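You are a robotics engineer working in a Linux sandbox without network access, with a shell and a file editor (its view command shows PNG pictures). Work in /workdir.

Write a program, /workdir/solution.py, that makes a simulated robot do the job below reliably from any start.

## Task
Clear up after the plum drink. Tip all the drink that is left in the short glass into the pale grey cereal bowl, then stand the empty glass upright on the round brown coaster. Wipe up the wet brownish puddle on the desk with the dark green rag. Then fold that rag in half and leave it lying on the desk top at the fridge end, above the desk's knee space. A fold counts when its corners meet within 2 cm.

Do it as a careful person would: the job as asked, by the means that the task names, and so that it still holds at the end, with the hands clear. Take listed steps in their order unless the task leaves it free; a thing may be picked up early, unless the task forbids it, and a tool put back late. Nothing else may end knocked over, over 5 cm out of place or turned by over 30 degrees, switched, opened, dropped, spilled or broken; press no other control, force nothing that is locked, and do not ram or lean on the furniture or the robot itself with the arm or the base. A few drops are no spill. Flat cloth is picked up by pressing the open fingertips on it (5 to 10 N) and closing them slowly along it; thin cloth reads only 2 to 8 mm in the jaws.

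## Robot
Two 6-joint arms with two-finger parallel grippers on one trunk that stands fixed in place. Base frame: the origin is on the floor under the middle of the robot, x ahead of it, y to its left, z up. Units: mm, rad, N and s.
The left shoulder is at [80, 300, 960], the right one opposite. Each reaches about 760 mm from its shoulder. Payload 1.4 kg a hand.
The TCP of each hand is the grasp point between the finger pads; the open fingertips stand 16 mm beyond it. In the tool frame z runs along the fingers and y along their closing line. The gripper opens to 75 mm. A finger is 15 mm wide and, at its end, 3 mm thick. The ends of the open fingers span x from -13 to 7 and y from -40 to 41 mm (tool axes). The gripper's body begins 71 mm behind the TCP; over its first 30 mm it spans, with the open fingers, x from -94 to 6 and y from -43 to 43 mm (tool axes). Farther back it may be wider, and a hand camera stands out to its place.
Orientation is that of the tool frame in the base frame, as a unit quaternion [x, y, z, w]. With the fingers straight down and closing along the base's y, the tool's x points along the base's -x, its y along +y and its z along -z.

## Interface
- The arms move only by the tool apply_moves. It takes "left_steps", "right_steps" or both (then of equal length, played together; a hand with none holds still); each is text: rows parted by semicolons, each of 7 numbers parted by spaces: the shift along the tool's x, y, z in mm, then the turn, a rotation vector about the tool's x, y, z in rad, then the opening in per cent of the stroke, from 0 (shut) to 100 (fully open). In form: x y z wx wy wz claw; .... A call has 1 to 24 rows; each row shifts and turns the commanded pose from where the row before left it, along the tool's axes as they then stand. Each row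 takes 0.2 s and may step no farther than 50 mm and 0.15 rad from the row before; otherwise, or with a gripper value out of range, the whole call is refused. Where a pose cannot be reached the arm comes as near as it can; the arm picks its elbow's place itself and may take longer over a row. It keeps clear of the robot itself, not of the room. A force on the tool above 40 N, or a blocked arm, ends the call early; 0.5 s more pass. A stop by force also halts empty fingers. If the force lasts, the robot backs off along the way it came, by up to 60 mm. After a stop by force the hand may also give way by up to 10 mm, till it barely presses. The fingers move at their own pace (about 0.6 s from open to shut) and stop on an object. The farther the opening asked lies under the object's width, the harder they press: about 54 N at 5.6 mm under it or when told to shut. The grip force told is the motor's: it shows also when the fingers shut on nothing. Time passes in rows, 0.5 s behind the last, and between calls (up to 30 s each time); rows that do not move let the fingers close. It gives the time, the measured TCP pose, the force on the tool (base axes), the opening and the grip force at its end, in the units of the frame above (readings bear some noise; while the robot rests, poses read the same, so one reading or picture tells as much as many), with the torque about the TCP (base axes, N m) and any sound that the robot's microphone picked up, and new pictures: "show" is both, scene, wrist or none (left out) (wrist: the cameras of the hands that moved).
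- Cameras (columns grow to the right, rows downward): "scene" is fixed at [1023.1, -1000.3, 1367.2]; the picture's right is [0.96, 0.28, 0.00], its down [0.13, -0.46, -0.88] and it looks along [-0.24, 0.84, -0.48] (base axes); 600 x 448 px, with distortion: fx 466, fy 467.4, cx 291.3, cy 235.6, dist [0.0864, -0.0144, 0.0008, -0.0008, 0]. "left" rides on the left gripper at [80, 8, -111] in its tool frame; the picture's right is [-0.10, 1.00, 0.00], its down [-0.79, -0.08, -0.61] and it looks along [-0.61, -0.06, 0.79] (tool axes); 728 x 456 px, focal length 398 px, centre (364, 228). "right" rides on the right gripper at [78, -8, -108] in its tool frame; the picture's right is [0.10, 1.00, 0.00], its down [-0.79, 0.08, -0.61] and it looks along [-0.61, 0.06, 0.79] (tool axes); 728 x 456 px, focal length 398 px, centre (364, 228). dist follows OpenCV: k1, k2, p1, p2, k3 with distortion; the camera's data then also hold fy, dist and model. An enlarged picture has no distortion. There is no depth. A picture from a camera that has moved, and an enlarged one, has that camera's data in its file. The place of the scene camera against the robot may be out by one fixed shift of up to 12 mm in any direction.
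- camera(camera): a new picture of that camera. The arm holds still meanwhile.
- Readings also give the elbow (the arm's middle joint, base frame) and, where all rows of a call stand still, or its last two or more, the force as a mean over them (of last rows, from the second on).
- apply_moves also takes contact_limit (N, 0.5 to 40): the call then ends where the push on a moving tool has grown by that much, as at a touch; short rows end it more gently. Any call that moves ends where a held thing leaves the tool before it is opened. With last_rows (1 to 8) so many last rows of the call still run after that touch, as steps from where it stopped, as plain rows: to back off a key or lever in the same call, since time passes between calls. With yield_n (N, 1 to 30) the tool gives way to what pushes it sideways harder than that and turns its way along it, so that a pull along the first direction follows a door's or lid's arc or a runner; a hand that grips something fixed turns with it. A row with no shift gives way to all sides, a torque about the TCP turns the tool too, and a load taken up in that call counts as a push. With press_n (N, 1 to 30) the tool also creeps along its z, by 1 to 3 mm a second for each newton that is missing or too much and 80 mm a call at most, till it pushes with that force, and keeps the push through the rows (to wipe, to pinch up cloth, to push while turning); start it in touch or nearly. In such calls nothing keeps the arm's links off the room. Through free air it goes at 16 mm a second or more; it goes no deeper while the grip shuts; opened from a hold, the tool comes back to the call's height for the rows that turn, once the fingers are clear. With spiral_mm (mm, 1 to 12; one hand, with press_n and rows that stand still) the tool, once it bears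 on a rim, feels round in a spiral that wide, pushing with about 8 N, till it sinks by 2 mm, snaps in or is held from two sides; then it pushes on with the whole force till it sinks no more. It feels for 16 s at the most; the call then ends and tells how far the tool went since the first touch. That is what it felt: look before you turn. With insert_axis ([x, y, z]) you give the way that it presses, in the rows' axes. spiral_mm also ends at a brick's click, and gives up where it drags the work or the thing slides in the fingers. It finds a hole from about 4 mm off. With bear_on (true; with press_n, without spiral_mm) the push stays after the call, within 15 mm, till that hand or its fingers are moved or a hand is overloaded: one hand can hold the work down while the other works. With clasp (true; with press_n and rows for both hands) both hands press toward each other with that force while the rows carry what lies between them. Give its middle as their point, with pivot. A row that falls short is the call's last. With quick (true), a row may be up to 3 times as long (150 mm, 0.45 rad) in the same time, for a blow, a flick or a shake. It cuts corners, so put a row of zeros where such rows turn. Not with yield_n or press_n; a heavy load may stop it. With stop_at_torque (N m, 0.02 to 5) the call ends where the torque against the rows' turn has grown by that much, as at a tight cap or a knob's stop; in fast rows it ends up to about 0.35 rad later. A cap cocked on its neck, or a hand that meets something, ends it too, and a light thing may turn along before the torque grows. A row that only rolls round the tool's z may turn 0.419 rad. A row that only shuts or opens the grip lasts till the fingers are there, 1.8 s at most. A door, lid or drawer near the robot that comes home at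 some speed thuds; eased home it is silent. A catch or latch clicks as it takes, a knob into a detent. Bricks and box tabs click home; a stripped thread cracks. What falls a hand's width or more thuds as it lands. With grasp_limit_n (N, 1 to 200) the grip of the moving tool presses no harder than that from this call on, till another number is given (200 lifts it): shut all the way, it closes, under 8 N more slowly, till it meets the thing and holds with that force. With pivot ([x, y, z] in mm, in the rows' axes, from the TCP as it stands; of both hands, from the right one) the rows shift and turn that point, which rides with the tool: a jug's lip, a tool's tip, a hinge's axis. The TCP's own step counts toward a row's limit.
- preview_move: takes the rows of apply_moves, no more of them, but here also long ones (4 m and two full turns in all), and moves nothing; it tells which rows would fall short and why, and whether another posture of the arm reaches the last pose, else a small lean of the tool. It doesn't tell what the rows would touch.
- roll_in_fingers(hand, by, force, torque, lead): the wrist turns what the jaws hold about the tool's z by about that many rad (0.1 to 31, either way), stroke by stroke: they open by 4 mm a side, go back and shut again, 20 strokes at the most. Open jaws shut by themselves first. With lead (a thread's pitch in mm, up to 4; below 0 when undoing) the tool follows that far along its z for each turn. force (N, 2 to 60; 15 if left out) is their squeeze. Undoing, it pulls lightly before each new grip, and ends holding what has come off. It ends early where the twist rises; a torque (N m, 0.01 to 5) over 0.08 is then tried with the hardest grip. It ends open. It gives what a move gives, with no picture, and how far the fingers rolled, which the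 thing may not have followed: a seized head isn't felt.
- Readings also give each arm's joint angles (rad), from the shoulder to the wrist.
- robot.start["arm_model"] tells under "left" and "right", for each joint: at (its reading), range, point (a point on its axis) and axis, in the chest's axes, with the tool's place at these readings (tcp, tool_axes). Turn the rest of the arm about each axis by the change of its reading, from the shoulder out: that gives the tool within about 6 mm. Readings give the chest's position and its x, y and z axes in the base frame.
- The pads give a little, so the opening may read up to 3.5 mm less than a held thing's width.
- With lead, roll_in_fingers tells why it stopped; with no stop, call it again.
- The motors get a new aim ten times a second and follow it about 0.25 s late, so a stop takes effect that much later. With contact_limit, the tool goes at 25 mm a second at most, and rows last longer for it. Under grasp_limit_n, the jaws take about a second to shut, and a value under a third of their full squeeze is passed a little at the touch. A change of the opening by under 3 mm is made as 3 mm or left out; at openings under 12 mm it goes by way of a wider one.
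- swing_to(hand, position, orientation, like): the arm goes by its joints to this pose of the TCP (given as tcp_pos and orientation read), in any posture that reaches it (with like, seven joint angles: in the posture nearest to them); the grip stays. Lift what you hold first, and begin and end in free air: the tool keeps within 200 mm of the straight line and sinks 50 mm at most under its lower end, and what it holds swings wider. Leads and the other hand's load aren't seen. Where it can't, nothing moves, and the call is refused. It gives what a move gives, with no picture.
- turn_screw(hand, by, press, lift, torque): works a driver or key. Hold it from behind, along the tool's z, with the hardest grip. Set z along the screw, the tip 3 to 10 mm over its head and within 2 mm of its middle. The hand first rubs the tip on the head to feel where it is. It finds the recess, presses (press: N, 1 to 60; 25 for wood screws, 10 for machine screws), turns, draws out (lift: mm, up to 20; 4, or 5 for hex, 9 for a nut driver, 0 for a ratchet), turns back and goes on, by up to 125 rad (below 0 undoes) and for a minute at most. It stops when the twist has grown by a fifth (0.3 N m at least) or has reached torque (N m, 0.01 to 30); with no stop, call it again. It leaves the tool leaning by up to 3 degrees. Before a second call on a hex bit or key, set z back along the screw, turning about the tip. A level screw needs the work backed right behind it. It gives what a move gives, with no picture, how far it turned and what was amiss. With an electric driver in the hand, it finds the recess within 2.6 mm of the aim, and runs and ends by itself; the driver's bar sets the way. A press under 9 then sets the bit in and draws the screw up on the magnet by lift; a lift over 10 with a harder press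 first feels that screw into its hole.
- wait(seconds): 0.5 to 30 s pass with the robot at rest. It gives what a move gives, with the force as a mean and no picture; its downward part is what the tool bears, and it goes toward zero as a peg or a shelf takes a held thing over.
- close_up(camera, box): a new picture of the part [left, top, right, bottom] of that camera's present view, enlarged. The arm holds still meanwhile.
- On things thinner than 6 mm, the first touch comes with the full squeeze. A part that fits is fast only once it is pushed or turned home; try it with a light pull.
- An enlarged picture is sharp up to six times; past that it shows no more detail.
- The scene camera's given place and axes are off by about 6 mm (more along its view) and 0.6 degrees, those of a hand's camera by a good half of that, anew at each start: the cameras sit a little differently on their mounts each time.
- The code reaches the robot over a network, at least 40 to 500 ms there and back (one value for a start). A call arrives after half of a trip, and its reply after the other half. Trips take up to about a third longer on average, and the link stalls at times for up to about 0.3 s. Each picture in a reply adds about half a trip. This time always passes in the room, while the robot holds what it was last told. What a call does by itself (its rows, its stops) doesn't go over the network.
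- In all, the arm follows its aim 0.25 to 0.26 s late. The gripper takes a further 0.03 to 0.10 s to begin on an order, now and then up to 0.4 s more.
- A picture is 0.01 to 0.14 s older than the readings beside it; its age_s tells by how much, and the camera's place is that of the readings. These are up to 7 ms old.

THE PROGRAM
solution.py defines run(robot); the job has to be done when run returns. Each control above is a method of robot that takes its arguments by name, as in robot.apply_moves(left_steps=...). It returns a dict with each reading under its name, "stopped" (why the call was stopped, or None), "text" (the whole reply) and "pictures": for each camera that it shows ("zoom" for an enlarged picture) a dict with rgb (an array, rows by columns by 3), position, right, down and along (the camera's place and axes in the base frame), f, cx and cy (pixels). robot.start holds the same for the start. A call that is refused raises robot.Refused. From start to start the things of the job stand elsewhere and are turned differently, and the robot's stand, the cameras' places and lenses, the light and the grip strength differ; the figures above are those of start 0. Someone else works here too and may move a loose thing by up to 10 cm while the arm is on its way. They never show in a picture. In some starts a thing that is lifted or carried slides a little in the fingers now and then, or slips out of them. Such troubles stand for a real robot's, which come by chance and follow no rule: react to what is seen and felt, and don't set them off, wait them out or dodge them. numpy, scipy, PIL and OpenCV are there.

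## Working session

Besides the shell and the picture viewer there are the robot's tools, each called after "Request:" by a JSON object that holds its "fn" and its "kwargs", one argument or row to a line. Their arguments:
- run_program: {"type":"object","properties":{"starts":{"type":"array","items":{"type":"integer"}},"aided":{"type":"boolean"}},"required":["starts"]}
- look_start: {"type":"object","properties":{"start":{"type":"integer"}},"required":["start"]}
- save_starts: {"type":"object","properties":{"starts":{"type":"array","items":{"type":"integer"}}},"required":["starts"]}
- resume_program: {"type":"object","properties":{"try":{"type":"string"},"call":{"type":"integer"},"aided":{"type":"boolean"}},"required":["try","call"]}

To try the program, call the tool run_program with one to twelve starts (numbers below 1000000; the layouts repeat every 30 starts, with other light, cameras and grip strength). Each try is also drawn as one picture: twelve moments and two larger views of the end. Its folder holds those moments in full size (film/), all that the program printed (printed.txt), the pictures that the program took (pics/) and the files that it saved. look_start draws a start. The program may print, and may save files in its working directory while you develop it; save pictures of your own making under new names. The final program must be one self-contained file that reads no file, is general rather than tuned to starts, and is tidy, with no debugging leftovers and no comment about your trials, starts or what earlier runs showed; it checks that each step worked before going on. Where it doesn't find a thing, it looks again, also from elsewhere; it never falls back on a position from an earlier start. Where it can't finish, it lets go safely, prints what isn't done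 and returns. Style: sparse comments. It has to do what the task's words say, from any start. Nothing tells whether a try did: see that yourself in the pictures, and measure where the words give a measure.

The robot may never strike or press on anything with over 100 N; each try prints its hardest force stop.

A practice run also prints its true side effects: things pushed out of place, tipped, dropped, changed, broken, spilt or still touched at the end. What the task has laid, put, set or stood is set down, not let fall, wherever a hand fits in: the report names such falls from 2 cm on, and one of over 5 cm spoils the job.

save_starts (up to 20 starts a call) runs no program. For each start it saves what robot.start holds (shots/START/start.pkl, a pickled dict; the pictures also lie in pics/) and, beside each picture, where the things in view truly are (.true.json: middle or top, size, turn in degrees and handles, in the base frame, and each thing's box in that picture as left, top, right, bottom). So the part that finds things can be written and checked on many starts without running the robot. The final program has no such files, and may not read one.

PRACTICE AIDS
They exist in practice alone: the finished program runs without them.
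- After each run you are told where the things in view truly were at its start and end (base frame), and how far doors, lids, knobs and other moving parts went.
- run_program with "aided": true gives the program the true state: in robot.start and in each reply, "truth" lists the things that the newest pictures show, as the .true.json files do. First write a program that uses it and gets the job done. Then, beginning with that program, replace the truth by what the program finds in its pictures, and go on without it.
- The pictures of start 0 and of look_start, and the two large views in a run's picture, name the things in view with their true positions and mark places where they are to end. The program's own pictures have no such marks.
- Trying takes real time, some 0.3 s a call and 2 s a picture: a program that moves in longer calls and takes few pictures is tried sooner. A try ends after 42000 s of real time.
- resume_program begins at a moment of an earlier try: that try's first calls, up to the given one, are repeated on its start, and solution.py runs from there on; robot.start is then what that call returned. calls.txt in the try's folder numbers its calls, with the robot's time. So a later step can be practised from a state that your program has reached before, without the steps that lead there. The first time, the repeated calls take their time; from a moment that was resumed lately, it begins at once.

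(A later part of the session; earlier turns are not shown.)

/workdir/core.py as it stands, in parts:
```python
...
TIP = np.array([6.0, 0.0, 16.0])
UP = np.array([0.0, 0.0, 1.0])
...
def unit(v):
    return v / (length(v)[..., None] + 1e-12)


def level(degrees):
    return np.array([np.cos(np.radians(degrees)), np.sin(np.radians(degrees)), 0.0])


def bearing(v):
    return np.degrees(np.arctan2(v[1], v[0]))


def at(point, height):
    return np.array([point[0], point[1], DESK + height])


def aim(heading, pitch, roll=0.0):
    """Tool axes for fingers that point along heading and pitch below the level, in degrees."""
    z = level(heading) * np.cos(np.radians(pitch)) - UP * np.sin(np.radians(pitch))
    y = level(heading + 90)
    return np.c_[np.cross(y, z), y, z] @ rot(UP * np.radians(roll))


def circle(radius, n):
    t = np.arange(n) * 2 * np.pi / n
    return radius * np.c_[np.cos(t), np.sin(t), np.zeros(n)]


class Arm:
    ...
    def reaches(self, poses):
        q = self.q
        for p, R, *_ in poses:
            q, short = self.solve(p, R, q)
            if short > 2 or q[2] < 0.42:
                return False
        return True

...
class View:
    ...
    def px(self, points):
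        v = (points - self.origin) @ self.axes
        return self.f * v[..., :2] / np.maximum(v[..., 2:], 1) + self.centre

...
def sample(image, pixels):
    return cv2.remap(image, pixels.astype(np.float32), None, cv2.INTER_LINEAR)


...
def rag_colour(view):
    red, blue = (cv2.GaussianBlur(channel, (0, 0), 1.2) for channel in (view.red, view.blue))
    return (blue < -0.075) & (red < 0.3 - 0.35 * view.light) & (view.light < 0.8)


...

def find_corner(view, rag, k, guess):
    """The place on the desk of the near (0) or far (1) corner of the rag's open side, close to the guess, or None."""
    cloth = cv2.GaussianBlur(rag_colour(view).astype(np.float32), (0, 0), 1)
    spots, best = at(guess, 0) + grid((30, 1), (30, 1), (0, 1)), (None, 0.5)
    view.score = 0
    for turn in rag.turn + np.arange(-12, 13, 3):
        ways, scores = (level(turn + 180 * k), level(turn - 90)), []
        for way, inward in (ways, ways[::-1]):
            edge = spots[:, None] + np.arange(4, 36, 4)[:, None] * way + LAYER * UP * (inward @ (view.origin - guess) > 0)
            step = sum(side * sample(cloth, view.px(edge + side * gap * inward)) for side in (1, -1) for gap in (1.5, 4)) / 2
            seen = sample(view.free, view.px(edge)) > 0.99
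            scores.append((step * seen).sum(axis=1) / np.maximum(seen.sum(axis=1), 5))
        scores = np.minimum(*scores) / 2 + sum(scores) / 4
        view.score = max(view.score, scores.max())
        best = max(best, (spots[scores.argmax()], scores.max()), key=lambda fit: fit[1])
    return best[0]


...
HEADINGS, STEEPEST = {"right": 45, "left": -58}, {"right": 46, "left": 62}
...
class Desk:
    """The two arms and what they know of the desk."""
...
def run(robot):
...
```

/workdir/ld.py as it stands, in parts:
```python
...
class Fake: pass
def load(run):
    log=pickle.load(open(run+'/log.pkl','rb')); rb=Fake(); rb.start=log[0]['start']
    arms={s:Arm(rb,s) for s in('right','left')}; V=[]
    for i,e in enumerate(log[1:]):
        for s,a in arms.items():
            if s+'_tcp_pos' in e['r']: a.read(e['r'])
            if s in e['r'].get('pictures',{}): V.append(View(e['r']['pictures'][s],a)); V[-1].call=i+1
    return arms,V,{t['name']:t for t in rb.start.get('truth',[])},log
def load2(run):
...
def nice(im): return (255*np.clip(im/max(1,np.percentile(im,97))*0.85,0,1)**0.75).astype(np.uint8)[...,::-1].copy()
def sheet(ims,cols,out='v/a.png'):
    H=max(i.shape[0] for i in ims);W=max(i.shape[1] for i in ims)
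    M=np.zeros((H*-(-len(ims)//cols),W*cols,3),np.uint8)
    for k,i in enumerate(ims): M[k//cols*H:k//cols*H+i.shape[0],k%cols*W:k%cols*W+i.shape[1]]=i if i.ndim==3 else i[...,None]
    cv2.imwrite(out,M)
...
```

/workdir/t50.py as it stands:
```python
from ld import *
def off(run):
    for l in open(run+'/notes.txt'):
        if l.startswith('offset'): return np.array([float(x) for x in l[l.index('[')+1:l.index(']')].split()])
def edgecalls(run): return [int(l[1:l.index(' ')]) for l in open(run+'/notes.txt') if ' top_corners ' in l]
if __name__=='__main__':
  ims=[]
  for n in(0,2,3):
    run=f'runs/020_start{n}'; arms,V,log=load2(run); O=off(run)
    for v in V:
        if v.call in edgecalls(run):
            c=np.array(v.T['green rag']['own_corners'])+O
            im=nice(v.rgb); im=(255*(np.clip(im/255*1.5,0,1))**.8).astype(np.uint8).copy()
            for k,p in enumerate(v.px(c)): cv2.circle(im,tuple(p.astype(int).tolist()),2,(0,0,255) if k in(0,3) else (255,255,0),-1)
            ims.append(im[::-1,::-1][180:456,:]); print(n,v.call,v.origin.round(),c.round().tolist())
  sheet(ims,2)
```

Request:
{"fn": "run_program", "kwargs": {
  "starts": [6,8,11,13,14,16,20,21],
  "aided": true
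}}

```text
start 6: the program ran to its end; ended at 172 s after 87 calls; force stops 0; side effects: none; picture: runs/022_start6/film.png
truly, at the start (base frame, mm): short glass middle [718.0, -252.0, 816.0], turned -54.0 degrees; cereal bowl middle [765.0, -57.0, 814.0], turned 131.0 degrees; coaster middle [567.0, -263.0, 783.0], turned -50.0 degrees; green rag middle [553.0, 209.0, 787.0], its own corners [[446.0, 281.0, 783.0], [449.0, 266.0, 790.0], [626.0, 300.0, 790.0], [625.0, 303.0, 783.0]], 53% lying open; desk top fridge end top [790.0, -90.0, 780.0], turned -90.0 degrees; wide desk drawer middle [652.0, -76.0, 670.0], slid to 0.0 (shut 0.0, open 340.0)
truly, at the end (base frame, mm): short glass middle [718.0, -252.0, 816.0], turned -54.0 degrees; cereal bowl middle [765.0, -57.0, 814.0], turned 131.0 degrees; coaster middle [567.0, -263.0, 783.0], turned -50.0 degrees; green rag middle [562.0, 139.0, 787.0], its own corners [[473.0, 228.0, 783.0], [485.0, 225.0, 790.0], [658.0, 210.0, 794.0], [651.0, 208.0, 783.0]], 51% lying open; desk top fridge end top [790.0, -90.0, 780.0], turned -90.0 degrees
truly, parts that move: wide desk drawer slides from 0 (shut) to 340 (open) mm: 0 at the start, 0 to 0 on the way, 0 at the end; top desk drawer slides from 0 (shut) to 340 (open) mm: 0 at the start, 0 to 0 on the way, 0 at the end; chair seat turns from 0 (shut) to 360 (open) degrees: 0 at the start, 0 to 0 on the way, 0 at the end

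start 8: the program ran to its end; ended at 155 s after 74 calls; force stops 0; side effects: none; picture: runs/022_start8/film.png
truly, at the start (base frame, mm): short glass middle [806.0, -302.0, 816.0], turned 132.0 degrees; cereal bowl middle [800.0, -113.0, 814.0], turned 151.0 degrees; coaster middle [560.0, -284.0, 783.0], turned 13.0 degrees; green rag middle [553.0, 209.0, 787.0], its own corners [[446.0, 281.0, 783.0], [449.0, 266.0, 790.0], [626.0, 300.0, 790.0], [625.0, 303.0, 783.0]], 53% lying open; wide desk drawer middle [652.0, -76.0, 670.0], slid to 0.0 (shut 0.0, open 340.0)
truly, at the end (base frame, mm): short glass middle [806.0, -302.0, 816.0], turned 132.0 degrees; cereal bowl middle [800.0, -113.0, 814.0], turned 151.0 degrees; coaster middle [560.0, -284.0, 783.0], turned 13.0 degrees; green rag middle [563.0, 129.0, 787.0], its own corners [[474.0, 218.0, 783.0], [477.0, 205.0, 790.0], [652.0, 201.0, 794.0], [651.0, 205.0, 784.0]], 52% lying open; desk top fridge end top [790.0, -90.0, 780.0], turned -90.0 degrees
truly, parts that move: wide desk drawer slides from 0 (shut) to 340 (open) mm: 0 at the start, 0 to 0 on the way, 0 at the end; chair seat turns from 0 (shut) to 360 (open) degrees: 0 at the start, 0 to 0 on the way, 0 at the end

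start 11: the program ran to its end; ended at 165 s after 88 calls; force stops 0; side effects: none; picture: runs/022_start11/film.png
truly, at the start (base frame, mm): short glass middle [738.0, -303.0, 816.0], turned 145.0 degrees; cereal bowl middle [684.0, -95.0, 814.0], turned 95.0 degrees; coaster middle [574.0, -360.0, 783.0], turned -21.0 degrees; green rag middle [553.0, 209.0, 787.0], its own corners [[446.0, 281.0, 783.0], [449.0, 266.0, 790.0], [626.0, 300.0, 790.0], [625.0, 303.0, 783.0]], 53% lying open; desk top fridge end top [790.0, -90.0, 780.0], turned -90.0 degrees; wide desk drawer middle [652.0, -76.0, 670.0], slid to 0.0 (shut 0.0, open 340.0)
truly, at the end (base frame, mm): short glass middle [738.0, -303.0, 816.0], turned 145.0 degrees; cereal bowl middle [684.0, -95.0, 814.0], turned 95.0 degrees; coaster middle [574.0, -360.0, 783.0], turned -21.0 degrees; green rag middle [561.0, 133.0, 787.0], its own corners [[465.0, 214.0, 783.0], [480.0, 211.0, 790.0], [649.0, 208.0, 797.0], [644.0, 212.0, 784.0]], 52% lying open; desk top fridge end top [790.0, -90.0, 780.0], turned -90.0 degrees
truly, parts that move: wide desk drawer slides from 0 (shut) to 340 (open) mm: 0 at the start, 0 to 0 on the way, 0 at the end; chair seat turns from 0 (shut) to 360 (open) degrees: 0 at the start, 0 to 0 on the way, 0 at the end

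start 13: the program ran to its end; ended at 142 s after 76 calls; force stops 0; side effects: none; picture: runs/022_start13/film.png
truly, at the start (base frame, mm): short glass middle [732.0, -284.0, 816.0], turned -122.0 degrees; cereal bowl middle [758.0, -107.0, 814.0], turned 30.0 degrees; coaster middle [579.0, -323.0, 783.0], turned 106.0 degrees; green rag middle [603.0, 209.0, 787.0], its own corners [[496.0, 281.0, 783.0], [499.0, 266.0, 790.0], [676.0, 300.0, 790.0], [675.0, 303.0, 783.0]], 53% lying open; desk top fridge end top [840.0, -90.0, 780.0], turned -90.0 degrees; wide desk drawer middle [702.0, -76.0, 670.0], slid to 0.0 (shut 0.0, open 340.0)
truly, at the end (base frame, mm): short glass middle [732.0, -284.0, 816.0], turned -122.0 degrees; cereal bowl middle [758.0, -107.0, 814.0], turned 30.0 degrees; coaster middle [579.0, -323.0, 783.0], turned 106.0 degrees; green rag middle [634.0, 130.0, 787.0], its own corners [[576.0, 243.0, 783.0], [573.0, 228.0, 790.0], [732.0, 179.0, 790.0], [739.0, 179.0, 783.0]], 52% lying open; desk top fridge end top [840.0, -90.0, 780.0], turned -90.0 degrees
truly, parts that move: wide desk drawer slides from 0 (shut) to 340 (open) mm: 0 at the start, 0 to 0 on the way, 0 at the end; chair seat turns from 0 (shut) to 360 (open) degrees: 0 at the start, 0 to 0 on the way, 0 at the end

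start 14: the program ran to its end; ended at 152 s after 73 calls; force stops 0; side effects: none; picture: runs/022_start14/film.png
truly, at the start (base frame, mm): short glass middle [682.0, -360.0, 816.0], turned -132.0 degrees; cereal bowl middle [776.0, -148.0, 814.0], turned 93.0 degrees; coaster middle [541.0, -362.0, 783.0], turned -101.0 degrees; green rag middle [553.0, 209.0, 787.0], its own corners [[446.0, 281.0, 783.0], [449.0, 266.0, 790.0], [626.0, 300.0, 790.0], [625.0, 303.0, 783.0]], 53% lying open; desk top fridge end top [790.0, -90.0, 780.0], turned -90.0 degrees; wide desk drawer middle [652.0, -76.0, 670.0], slid to 0.0 (shut 0.0, open 340.0)
truly, at the end (base frame, mm): short glass middle [682.0, -360.0, 816.0], turned -132.0 degrees; cereal bowl middle [776.0, -148.0, 814.0], turned 93.0 degrees; coaster middle [541.0, -362.0, 783.0], turned -101.0 degrees; green rag middle [566.0, 131.0, 787.0], its own corners [[475.0, 216.0, 783.0], [478.0, 202.0, 790.0], [651.0, 206.0, 794.0], [652.0, 209.0, 784.0]], 52% lying open; desk top fridge end top [790.0, -90.0, 780.0], turned -90.0 degrees
truly, parts that move: wide desk drawer slides from 0 (shut) to 340 (open) mm: 0 at the start, 0 to 0 on the way, 0 at the end; top desk drawer slides from 0 (shut) to 340 (open) mm: 0 at the start, 0 to 0 on the way, 0 at the end; chair seat turns from 0 (shut) to 360 (open) degrees: 0 at the start, 0 to 0 on the way, 0 at the end

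start 16: the program ran to its end; ended at 160 s after 79 calls; force stops 0; side effects: none; picture: runs/022_start16/film.png
truly, at the start (base frame, mm): short glass middle [726.0, -208.0, 816.0], turned -177.0 degrees; cereal bowl middle [736.0, 3.0, 814.0], turned -106.0 degrees; coaster middle [510.0, -160.0, 783.0], turned 147.0 degrees; green rag middle [553.0, 259.0, 787.0], its own corners [[446.0, 331.0, 783.0], [449.0, 316.0, 790.0], [626.0, 350.0, 790.0], [625.0, 353.0, 783.0]], 53% lying open; desk top fridge end top [790.0, -40.0, 780.0], turned -90.0 degrees; wide desk drawer middle [652.0, -26.0, 670.0], slid to 0.0 (shut 0.0, open 340.0)
truly, at the end (base frame, mm): short glass middle [726.0, -208.0, 816.0], turned -177.0 degrees; cereal bowl middle [736.0, 3.0, 814.0], turned -106.0 degrees; coaster middle [510.0, -160.0, 783.0], turned 147.0 degrees; green rag middle [561.0, 128.0, 787.0], its own corners [[478.0, 223.0, 783.0], [478.0, 210.0, 790.0], [653.0, 195.0, 794.0], [653.0, 198.0, 784.0]], 53% lying open; desk top fridge end top [790.0, -40.0, 780.0], turned -90.0 degrees
truly, parts that move: wide desk drawer slides from 0 (shut) to 340 (open) mm: 0 at the start, 0 to 0 on the way, 0 at the end; top desk drawer slides from 0 (shut) to 340 (open) mm: 0 at the start, 0 to 0 on the way, 0 at the end; chair seat turns from 0 (shut) to 360 (open) degrees: 0 at the start, 0 to 0 on the way, 0 at the end

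start 20: the program ran to its end; ended at 146 s after 78 calls; force stops 0; side effects: none; picture: runs/022_start20/film.png
truly, at the start (base frame, mm): short glass middle [742.0, -269.0, 816.0], turned -5.0 degrees; cereal bowl middle [761.0, -111.0, 814.0], turned -118.0 degrees; coaster middle [531.0, -271.0, 783.0], turned 91.0 degrees; green rag middle [553.0, 159.0, 787.0], its own corners [[446.0, 231.0, 783.0], [449.0, 216.0, 790.0], [626.0, 250.0, 790.0], [625.0, 253.0, 783.0]], 53% lying open; desk top fridge end top [790.0, -140.0, 780.0], turned -90.0 degrees; wide desk drawer middle [652.0, -126.0, 670.0], slid to 0.0 (shut 0.0, open 340.0)
truly, at the end (base frame, mm): short glass middle [742.0, -269.0, 816.0], turned -5.0 degrees; cereal bowl middle [761.0, -111.0, 814.0], turned -118.0 degrees; coaster middle [531.0, -271.0, 783.0], turned 91.0 degrees; green rag middle [560.0, 127.0, 787.0], its own corners [[464.0, 211.0, 783.0], [468.0, 189.0, 790.0], [643.0, 206.0, 794.0], [644.0, 210.0, 784.0]], 52% lying open; desk top fridge end top [790.0, -140.0, 780.0], turned -90.0 degrees
truly, parts that move: wide desk drawer slides from 0 (shut) to 340 (open) mm: 0 at the start, 0 to 0 on the way, 0 at the end; chair seat turns from 0 (shut) to 360 (open) degrees: 0 at the start, 0 to 0 on the way, 0 at the end

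start 21: the program ran to its end; ended at 178 s after 81 calls; force stops 0; side effects: none; picture: runs/022_start21/film.png
truly, at the start (base frame, mm): short glass middle [663.0, -280.0, 816.0], turned -119.0 degrees; cereal bowl middle [731.0, -104.0, 814.0], turned 102.0 degrees; coaster middle [503.0, -271.0, 783.0], turned 105.0 degrees; green rag middle [553.0, 209.0, 787.0], its own corners [[446.0, 281.0, 783.0], [449.0, 266.0, 790.0], [626.0, 300.0, 790.0], [625.0, 303.0, 783.0]], 53% lying open; desk top fridge end top [790.0, -90.0, 780.0], turned -90.0 degrees; wide desk drawer middle [652.0, -76.0, 670.0], slid to 0.0 (shut 0.0, open 340.0)
truly, at the end (base frame, mm): short glass middle [663.0, -280.0, 816.0], turned -119.0 degrees; cereal bowl middle [731.0, -104.0, 814.0], turned 102.0 degrees; coaster middle [503.0, -271.0, 783.0], turned 105.0 degrees; green rag middle [570.0, 122.0, 787.0], its own corners [[482.0, 207.0, 783.0], [485.0, 196.0, 790.0], [660.0, 192.0, 794.0], [659.0, 195.0, 784.0]], 51% lying open; desk top fridge end top [790.0, -90.0, 780.0], turned -90.0 degrees
truly, parts that move: wide desk drawer slides from 0 (shut) to 340 (open) mm: 0 at the start, 0 to 0 on the way, 0 at the end; chair seat turns from 0 (shut) to 360 (open) degrees: 0 at the start, 0 to 0 on the way, 0 at the end
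```

```bash
cd /workdir; cat > nf.sh <<'E'
#!/bin/sh
# fold notes, compact
for s in $2; do echo "== $s"; sed -n '/ wet /,$p' runs/$1_start$s/notes.txt | sed 's/ t[0-9]*\]/]/; s/ top [0-9.]*//; s/view//; s/, /,/g; s/  */ /g; s/ 780\. *\]/]/g; s/find_//' | grep -v "$3" | cut -c1-230; done
E
chmod +x nf.sh; ./nf.sh 022 "6 8 13" zzz
```

```text
== 6
[35] wet -> [] 
[37] find -> Rag[[456,272],[639,289],[652,111],[479,97]] turn 5 w 184 d 177 own [[458,268,783],[460,253,790],[638,271,790],[638,274,783]] gaps 17 8 open 0.53
[45] find -> Rag[[471,227],[644,220],[648,44],[467,59]] turn -2 w 173 d 172 own [[472,223,783],[471,208,790],[646,202,790],[645,205,783]] gaps 17 8 open 0.51
[48] corner left -> [460.4 218.1] k 0 score 0.91 err [-2.7 0.7]
[48] corner left -> None k 1 score 0.49 err None
[48] seam left -> 22.0 score 1.00
[48] seam left -> 16.0 score 0.99
[48] seams -> [22. 16.] own [[472,223,783],[471,208,790],[646,202,790],[645,205,783]] gaps 17 8 open 0.51
[51] corner right -> [471.4 225.1] k 0 score 0.93 err [8.3 7.7]
[52] corner left -> [642.5 197.6] k 1 score 0.88 err [ 6.4 -1.7]
[52] peek -> [[471.4 225.1] [642.5 197.6]] own [[472,223,783],[471,208,790],[646,202,790],[645,205,783]] gaps 17 8 open 0.51
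[59] scoop -> True own [[476,231,783],[490,200,788],[634,191,797],[651,204,784]] gaps 34 25 open 0.52 | r [499.4 202.6 791.7] o4.2 | l [638.9 175.1 789.8] o3.1
[61] corner right -> [473.4 236.1] k 0 score 0.91 err [11.3 15.7]
[62] corner left -> [644.5 202.6] k 1 score 0.96 err [4.4 1.3]
[62] peek -> [[473.4 236.1] [644.5 202.6]] own [[471,226,783],[485,189,809],[623,188,827],[649,207,784]] gaps 47 54 open 0.52 | r [492.7 193.5 814.1] o4.2 | l [628.8 173.9 820.3] o3.0
[68] corner right -> [470.4 230.1] k 0 score 0.95 err [8.3 9.7]
[69] corner left -> [655.5 193.6] k 1 score 0.52 err [15.4 -7.7]
[69] peek -> [[470.4 230.1] [655.5 193.6]] own [[471,226,783],[490,201,830],[629,190,848],[649,207,784]] gaps 57 69 open 0.51 | r [497.6 205.4 834.3] o4.0 | l [635.1 176.2 840.8] o3.0
[75] lay -> None own [[473,228,783],[485,225,790],[658,210,794],[651,208,783]] gaps 14 13 open 0.51
[77] corner right -> [473.4 231.1] k 0 score 0.67 err [9.3 8.7]
[78] corner left -> [664.5 197.6] k 1 score 0.52 err [22.4 -4.7]
[78] peek -> [[473.4 231.1] [664.5 197.6]] own [[473,228,783],[485,225,790],[658,210,794],[651,208,783]] gaps 14 13 open 0.51
[78] turn_over -> [[3. 1.1] [8.8 4.3]] own [[473,228,783],[485,225,790],[658,210,794],[651,208,783]] gaps 14 13 open 0.51
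[83] find -> Rag[[471,233],[661,218],[648,42],[465,69]] turn -4 w 191 d 170 own [[473,228,783],[485,225,790],[658,210,794],[651,208,783]] gaps 14 13 open 0.51
 REACH 84 left h row 11 (row 11: joint 4 at its end (1 is at the shoulder); short by 7.0 mm and 0.035 rad)
 REACH 85 left h row 1 (row 1: joint 4 at its end (1 is at the shoulder); short by 13.0 mm and 0.07 rad)
[87] corner left -> None k 0 score 0.00 err None
[87] corner left -> None k 1 score 0.00 err None
[87] seam left -> 0.0 score 0.00
[87] seam left -> 0.0 score 0.00
[87] seams -> [0. 0.] own [[473,228,783],[485,225,790],[658,210,794],[651,208,783]] gaps 14 13 open 0.51
== 8
[35] wet -> [] 
[37] find -> Rag[[453,275],[635,290],[651,116],[478,100]] turn 5 w 182 d 175 own [[458,271,783],[460,256,790],[638,276,790],[638,279,783]] gaps 17 8 open 0.52
[46] find -> Rag[[467,217],[644,208],[646,36],[467,42]] turn -3 w 177 d 174 own [[472,215,783],[472,200,790],[646,197,790],[646,200,783]] gaps 17 8 open 0.52
 REACH 47 left h row 11 (row 11: joint 4 at its end (1 is at the shoulder); short by 5.0 mm and 0.035 rad)
 REACH 48 left h row 1 (row 1: joint 4 at its end (1 is at the shoulder); short by 11.0 mm and 0.07 rad)
[50] corner left -> None k 0 score 0.00 err None
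[50] corner left -> None k 1 score 0.00 err None
[50] seam left -> 0.0 score 0.00
[50] seam left -> 0.0 score 0.00
[50] seams -> [0. 0.] own [[472,215,783],[472,200,790],[646,197,790],[646,200,783]] gaps 17 8 open 0.52
[53] corner right -> [478.7 230.4] k 0 score 0.93 err [ 6.4 12.5]
[54] corner left -> [649.1 209.2] k 1 score 0.77 err [2.8 6.3]
[54] peek -> [[478.7 230.4] [649.1 209.2]] own [[472,215,783],[472,200,790],[646,197,790],[646,200,783]] gaps 17 8 open 0.52
[61] scoop -> False own [[474,219,783],[478,208,790],[642,193,795],[652,203,784]] gaps 14 18 open 0.52 | r [497.1 219.4 791. ] o0.0 | l [639.8 196.7 792.6] o3.2
[63] turn_over -> None own [[476,207,785],[478,192,791],[651,202,794],[651,205,784]] gaps 16 10 open 0.51
[70] find -> Rag[[471,221],[647,209],[647,44],[465,52]] turn -4 w 177 d 167 own [[474,218,783],[477,205,790],[652,201,794],[651,205,784]] gaps 15 11 open 0.52
 REACH 71 left h row 11 (row 11: joint 4 at its end (1 is at the shoulder); short by 12.0 mm and 0.07 rad)
 REACH 72 left h row 1 (row 1: joint 4 at its end (1 is at the shoulder); short by 14.0 mm and 0.087 rad)
[74] corner left -> None k 0 score 0.00 err None
[74] corner left -> None k 1 score 0.00 err None
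[74] seam left -> 0.0 score 0.00
[74] seam left -> 0.0 score 0.00
[74] seams -> [0. 0.] own [[474,218,783],[477,205,790],[652,201,794],[651,205,784]] gaps 15 11 open 0.52
== 13
[35] wet -> [] 
[37] find -> Rag[[505,276],[681,291],[701,117],[527,102]] turn 5 w 177 d 175 own [[506,273,783],[508,258,790],[686,277,790],[685,280,783]] gaps 17 8 open 0.53
[47] find -> Rag[[519,215],[689,201],[698,33],[515,40]] turn -5 w 171 d 171 own [[520,211,783],[520,196,790],[694,193,790],[694,196,783]] gaps 17 8 open 0.52
 REACH 48 left h row 11 (row 11: joint 4 at its end (1 is at the shoulder); short by 16.0 mm and 0.087 rad)
 REACH 49 left h row 1 (row 1: joint 4 at its end (1 is at the shoulder); short by 10.0 mm and 0.07 rad)
[51] corner left -> None k 0 score 0.08 err None
[51] corner left -> None k 1 score 0.00 err None
[51] seam left -> 0.0 score 0.16
[51] seam left -> 0.0 score 0.00
[51] seams -> [0. 0.] own [[520,211,783],[520,196,790],[694,193,790],[694,196,783]] gaps 17 8 open 0.52
[54] corner right -> [511.2 216.2] k 0 score 0.94 err [5.6 5.3]
[55] corner left -> [704.7 190.4] k 1 score 0.64 err [25.2 -5.5]
[55] peek -> [[511.2 216.2] [704.7 190.4]] own [[520,211,783],[520,196,790],[694,193,790],[694,196,783]] gaps 17 8 open 0.52
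[62] scoop -> False own [[579,242,783],[575,227,790],[723,182,790],[730,183,783]] gaps 17 10 open 0.5 | r [539.2 202.1 783.7] o0.0 | l [659.5 183.1 790.8] o3.6
[64] turn_over -> None own [[576,243,783],[573,228,790],[732,179,790],[739,179,783]] gaps 17 10 open 0.52
 REACH 66 left h row 1 (row 1: joint 4 at its end (1 is at the shoulder); short by 24.0 mm and 0.07 rad)
[72] find -> Rag[[575,246],[732,183],[694,27],[523,80]] turn -22 w 169 d 166 own [[576,243,783],[573,228,790],[732,179,790],[739,179,783]] gaps 17 10 open 0.52
 REACH 73 left h row 9 (row 9: joint 4 at its end (1 is at the shoulder); short by 14.0 mm and 0.07 rad)
 REACH 74 left h row 1 (row 1: joint 4 at its end (1 is at the shoulder); short by 15.0 mm and 0.087 rad)
[76] corner left -> None k 0 score 0.00 err None
[76] corner left -> None k 1 score 0.17 err None
[76] seam left -> 0.0 score 0.00
[76] seam left -> 0.0 score 0.00
[76] seams -> [0. 0.] own [[576,243,783],[573,228,790],[732,179,790],[739,179,783]] gaps 17 10 open 0.52
```

```bash
cd /workdir && cat > t51.py <<'E'
from ld import *
from t50 import off
def shot(run,calls_,scale=.6,mask=False):
    arms,V,log=load2(run); O=off(run); out=[]
    for v in V:
        if v.call in calls_:
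            im=nice(v.rgb); im=(255*(np.clip(im/255*1.3,0,1))**.8).astype(np.uint8).copy()
            if mask: im[cv2.Canny(rag_colour(v).astype(np.uint8)*255,50,100)>0]=(255,0,255)
            if 'green rag' in v.T:
                c=np.array(v.T['green rag']['own_corners'])+O
                for k,p in enumerate(v.px(c)):
                    if np.abs(p).max()<2000: cv2.circle(im,tuple(p.astype(int).tolist()),3,(0,0,255) if k in(0,3) else (255,255,0),-1)
            im=cv2.resize(im[::-1,::-1],None,fx=scale,fy=scale,interpolation=cv2.INTER_AREA); cv2.putText(im,f'{run[-7:]} {v.call} {v.arm.side}',(4,14),0,.5,(0,0,255),1); out.append(im)
    return out
E
python3 - <<'E'
from t51 import *
sheet(shot('runs/022_start6',(47,51,52,61,62,68,69,77,78),.62,True)+shot('runs/022_start8',(49,),.62,True)+shot('runs/022_start13',(54,55),.62,True),3)
E
```

```text
(no output)
```

View /workdir/v/a.png

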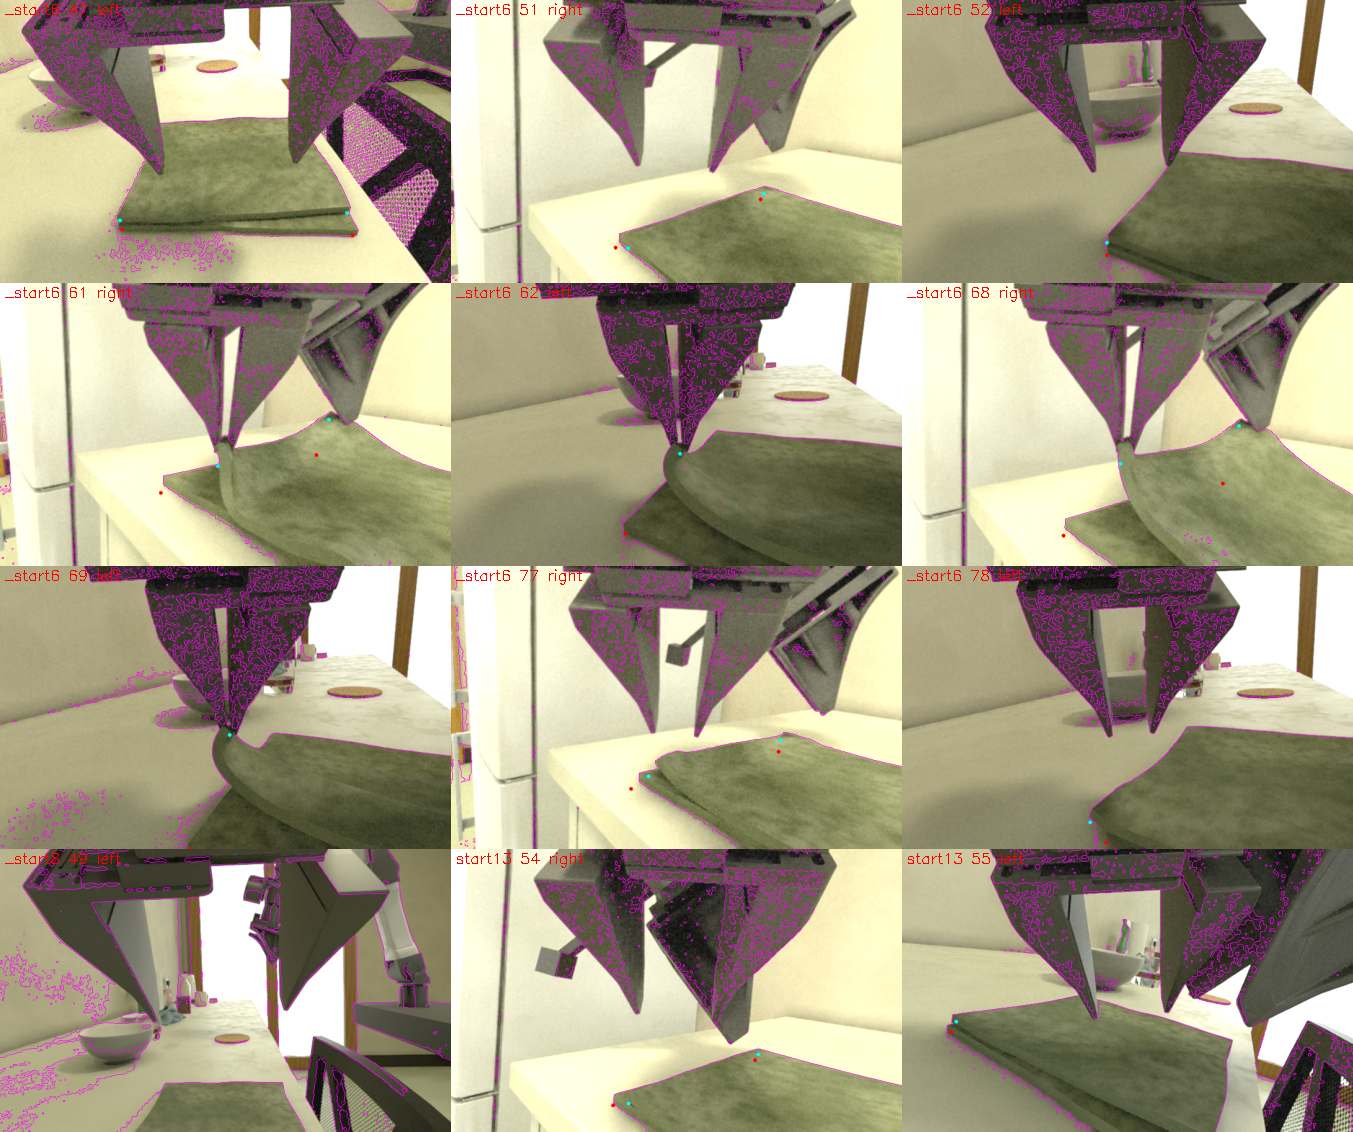

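```bash
cd /workdir && ./nf.sh 022 "11 14 16 20 21" "find ->\|REACH\|wet\|seam left\|left -> None k . score 0.0" | sed 's/own.*gaps/gaps/; s/peek -> \[\[[^g]*/peek /; s/corner //; s/-> \[[0-9. ]*\] k . score//' | awk '/==/{print ""} {printf "%s; ", $0}' | cut -c1-1100; python3 - <<'E'
from ld import *
rb=Fake(); rb.start=pickle.load(open('shots/13/start.pkl','rb')); d=Desk(rb)
print()
def best(arm,spot,h,m=14):
    ok=[p for p in range(24,66,2) if arm.reaches([(spot-aim(h,p)@TIP+m*unit(at(spot,0)-arm.shoulder),aim(h,p))])]
    return (ok[0],ok[-1]) if ok else None
for edge in(445,495):
  for turn in(0,10,20):
    for y in(120,90):
        a,o=level(turn),level(turn+90); m=at((edge+20+88*(a[0]-o[0]),y),0)
        print(edge,turn,y,[[best(arm,m+s*75*a+78*o+z*UP,turn+HEADINGS[arm.side]) for z in(13,60)] for arm,s in zip(d.arms,(-1,1))])
E
```

```text
== 11; [49] left  0.93 err [0.2 7.7]; [49] left  0.85 err [6.7 7.9]; [49] seams -> [19. 3.] gaps 17 8 open 0.52; [52] right  0.93 err [ 4.2 11.7]; [53] left  0.86 err [5.7 5.9]; [53] peek gaps 17 8 open 0.52; [60] scoop -> True gaps 26 26 open 0.53 | r [484.9 194.6 794.6] o2.2 | l [632. 199.8 785.6] o4.0; [62] right  0.92 err [ 4.2 16.7]; [63] left  0.97 err [4.7 3.9]; [63] peek gaps 53 59 open 0.53 | r [484.6 187. 829.2] o2.2 | l [625.9 190.4 822.8] o3.9; [67] right  0.95 err [ 1.2 12.7]; [68] left -> None k 1 score 0.45 err None; [68] peek -> None gaps 67 74 open 0.52 | r [491.8 194.5 847.6] o2.1 | l [630.4 186.6 837.2] o3.9; [74] lay -> None gaps 17 14 open 0.52; [76] right  0.71 err [ 3.2 13.7]; [77] left  0.60 err [18.7 0.9]; [77] peek gaps 17 14 open 0.52; [77] turn_over -> [[-3.1 -1.9] [13.8 -3.6]] gaps 17 14 open 0.52; [88] left -> None k 0 score 0.10 err None; [88] seams -> [0. 0.] gaps 17 14 open 0.52; 
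== 14; [49] seams -> [0. 0.] gaps 17 8 open 0.52; [52] right  0.92 err [4.8 7.2]; [53] left  0.83 err [ 8.2 -2.2]; [53] peek gaps 17 8 open 0.52; [60] scoop -> False gaps 13 20 open 0.52 | r [491.1 214.8 787.5] o0.0 | l [644.9 191.8 789.1] o3.5; [62] turn_over -> None gaps 24 13 open 0.52; [73] seams -> [0. 0.] gaps 16 10 open 0.52; 
== 16; [59] seams -> [0. 0.] gaps 17 8 open 0.52; [62] right  0.95 err [6.1 4.5]; [63] left  0.58 err [ 6. -4.6]; [63] peek gaps 17 8 open 0.52; [70] scoop -> False gaps 17 20 open 0.52 | r [502.8 213.3 790.4] o0.8 | l [642.7 179. 786.3] o3.4; [72] turn_over -> None gaps 16 20 open 0.51; [79] seams -> [0. 0.] gaps 15 10 open 0.53; 
== 20; [48] left  0.86 err [-9.8 7.3]; [48] left  0.84 err [4.4 5. ]; [48] seams -> [21. 3.] gaps 17 8 open 0.51; [51] right  0.93 err [2.2 7.3]; [52] left  0.84 err [6.4 2. ]; [52] peek gaps 17 8 open 0.51; [59] scoop -> True gaps 31 17 open 0.51 | r [487. 186.4 790.4] o3.9 | l [639.7 190. 795.3] o2.1; [61] right  0.91 err [ 2.2 11.3]; [62] left -> None k 1 score 0.46 err None; [62] peek -> None gaps 55 59 open 0.52 | r [483.5 177.9 822.2] o3.9 | l [637. 178.3 837.7] o2.1; [68] lay -> None gaps 31 11 open 0.52; [68] turn_over -> None gaps 31 11 open 0.52; [78] left  0.81 err [-7.8 6.6]; [78] left  0.90 err [2.3 5.8]; [78] seams -> [22.5 5.5] gaps 23 11 open 0.52; 
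== 21; [58] seams -> [0. 0.] gaps 17 7 open 0.49; [61] right  0.94 err [5.1 8.1]; [62] left  0.84 err [ 5.1 -0.9]; [62] peek gaps 17 7 open 0.49; [68] scoop -> False gaps 13 20 open 0.5 | r [495.4 206.7 788.1] o0.0 | l [647.5 178.8 790.1] o2.2; [70] turn_over -> None gaps 31 19 open 0.51; [81] seams -> [0. 0.] gaps 13 10 open 0.51; 

445 0 120 [[(24, 48), (24, 46)], [(24, 56), (24, 52)]]
445 0 90 [[(24, 52), (24, 50)], [(24, 56), (24, 52)]]
445 10 120 [[(24, 50), (24, 48)], [(24, 60), (24, 58)]]
445 10 90 [[(24, 54), (24, 52)], [(24, 60), (24, 56)]]
445 20 120 [[(24, 50), (24, 50)], [(24, 64), (24, 62)]]
445 20 90 [[(24, 56), (24, 54)], [(24, 64), (24, 60)]]
495 0 120 [[(24, 38), (24, 38)], [(24, 38), (24, 36)]]
495 0 90 [[(24, 44), (24, 42)], [(24, 38), (24, 36)]]
495 10 120 [[(24, 40), (24, 40)], [(24, 46), (24, 44)]]
495 10 90 [[(24, 46), (24, 44)], [(24, 46), (24, 44)]]
495 20 120 [[(24, 42), (24, 40)], [(24, 52), (24, 48)]]
495 20 90 [[(24, 46), (24, 44)], [(24, 50), (24, 48)]]
```

```bash
cd /workdir && cat > t52.py <<'E'
from t51 import *
import re,glob
np.set_printoptions(precision=2)
def callsof(run,pat): return [int(l[1:l.index(' ')]) for l in open(run+'/notes.txt') if re.search(pat,l)]
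if __name__=='__main__':
 for run in sorted(glob.glob('runs/022*')):
    arms,V,log=load2(run); O=off(run); F=callsof(run,' find  ->')[:3]; P=callsof(run,'find_corner')[2:4]; o=[]
    for v in V:
        if v.call in F[::2]+P:
            c=np.array(v.T['green rag']['corners'])+O; c=c[np.argsort([bearing(p-c.mean(0)) for p in c])]
            m=cv2.fillConvexPoly(np.zeros((1000,1400),np.uint8),(c[:,:2]+[0,300])[:,::-1].astype(np.int32)[:,::-1],1)
            d=cv2.distanceTransform(1-m,cv2.DIST_L2,3)-cv2.distanceTransform(m,cv2.DIST_L2,3)
            D=sample(d,np.clip(v.ground[...,:2]+[0,300],0,1399)); ok=v.near&(v.ground[...,0]>455+O[0])
            b=cv2.GaussianBlur(v.blue,(0,0),1.2); i=ok&(D<-15); e=ok&(D>30)&(D<70)
            o.append(f'{v.arm.side[0]} b{np.percentile(b[i],[50,97])} l{np.percentile(v.light[i],[50,97])} / b{np.percentile(b[e],3):.2f} l{np.percentile(v.light[e],3):.2f}'.replace('0.','.'))
    print(run[-2:],' | '.join(o[:1]+o[-2:]))
E
python3 t52.py
```

```text
11 l b[-.19 -.12] l[.44 .59] / b-.36 l.06 | r b[-.27 -.18] l[.33 .55] / b-.25 l.40 | l b[-.22 -.14] l[.34 .51] / b-.03 l.65
13 l b[-.18 -.12] l[.44 .59] / b-.35 l.05 | r b[-.25 -.17] l[.32 .51] / b-.23 l.38 | l b[-.22 -.15] l[.29 .43] / b-.36 l.02
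14 l b[-.2  -.13] l[.44 .59] / b-.44 l.03 | r b[-.22 -.14] l[.35 .56] / b-.21 l.41 | l b[-.22 -.15] l[.32 .49] / b-.21 l.41
16 l b[-.2  -.13] l[.42 .56] / b-.35 l.05 | r b[-.28 -.17] l[.32 .52] / b-.25 l.41 | l b[-.2  -.12] l[.36 .5 ] / b-.22 l.40
20 l b[-.18 -.12] l[.46 .61] / b-.43 l.03 | r b[-.28 -.19] l[.34 .54] / b-.26 l.42 | l b[-.2  -.13] l[.38 .52] / b-.02 l.64
21 l b[-.21 -.13] l[.44 .58] / b-.49 l.04 | r b[-.3  -.14] l[.33 .5 ] / b-.29 l.39 | l b[-.28 -.16] l[.3  .46] / b-.33 l.32
t6 l b[-.23 -.14] l[.42 .57] / b-.54 l.03 | r b[-.3 -.2] l[.31 .5 ] / b-.27 l.40 | l b[-.31 -.18] l[.3  .48] / b-.26 l.40
t8 l b[-.2  -.13] l[.43 .57] / b-.42 l.06 | r b[-.28 -.18] l[.33 .53] / b-.28 l.38 | l b[-.23 -.15] l[.34 .5 ] / b-.22 l.43
```

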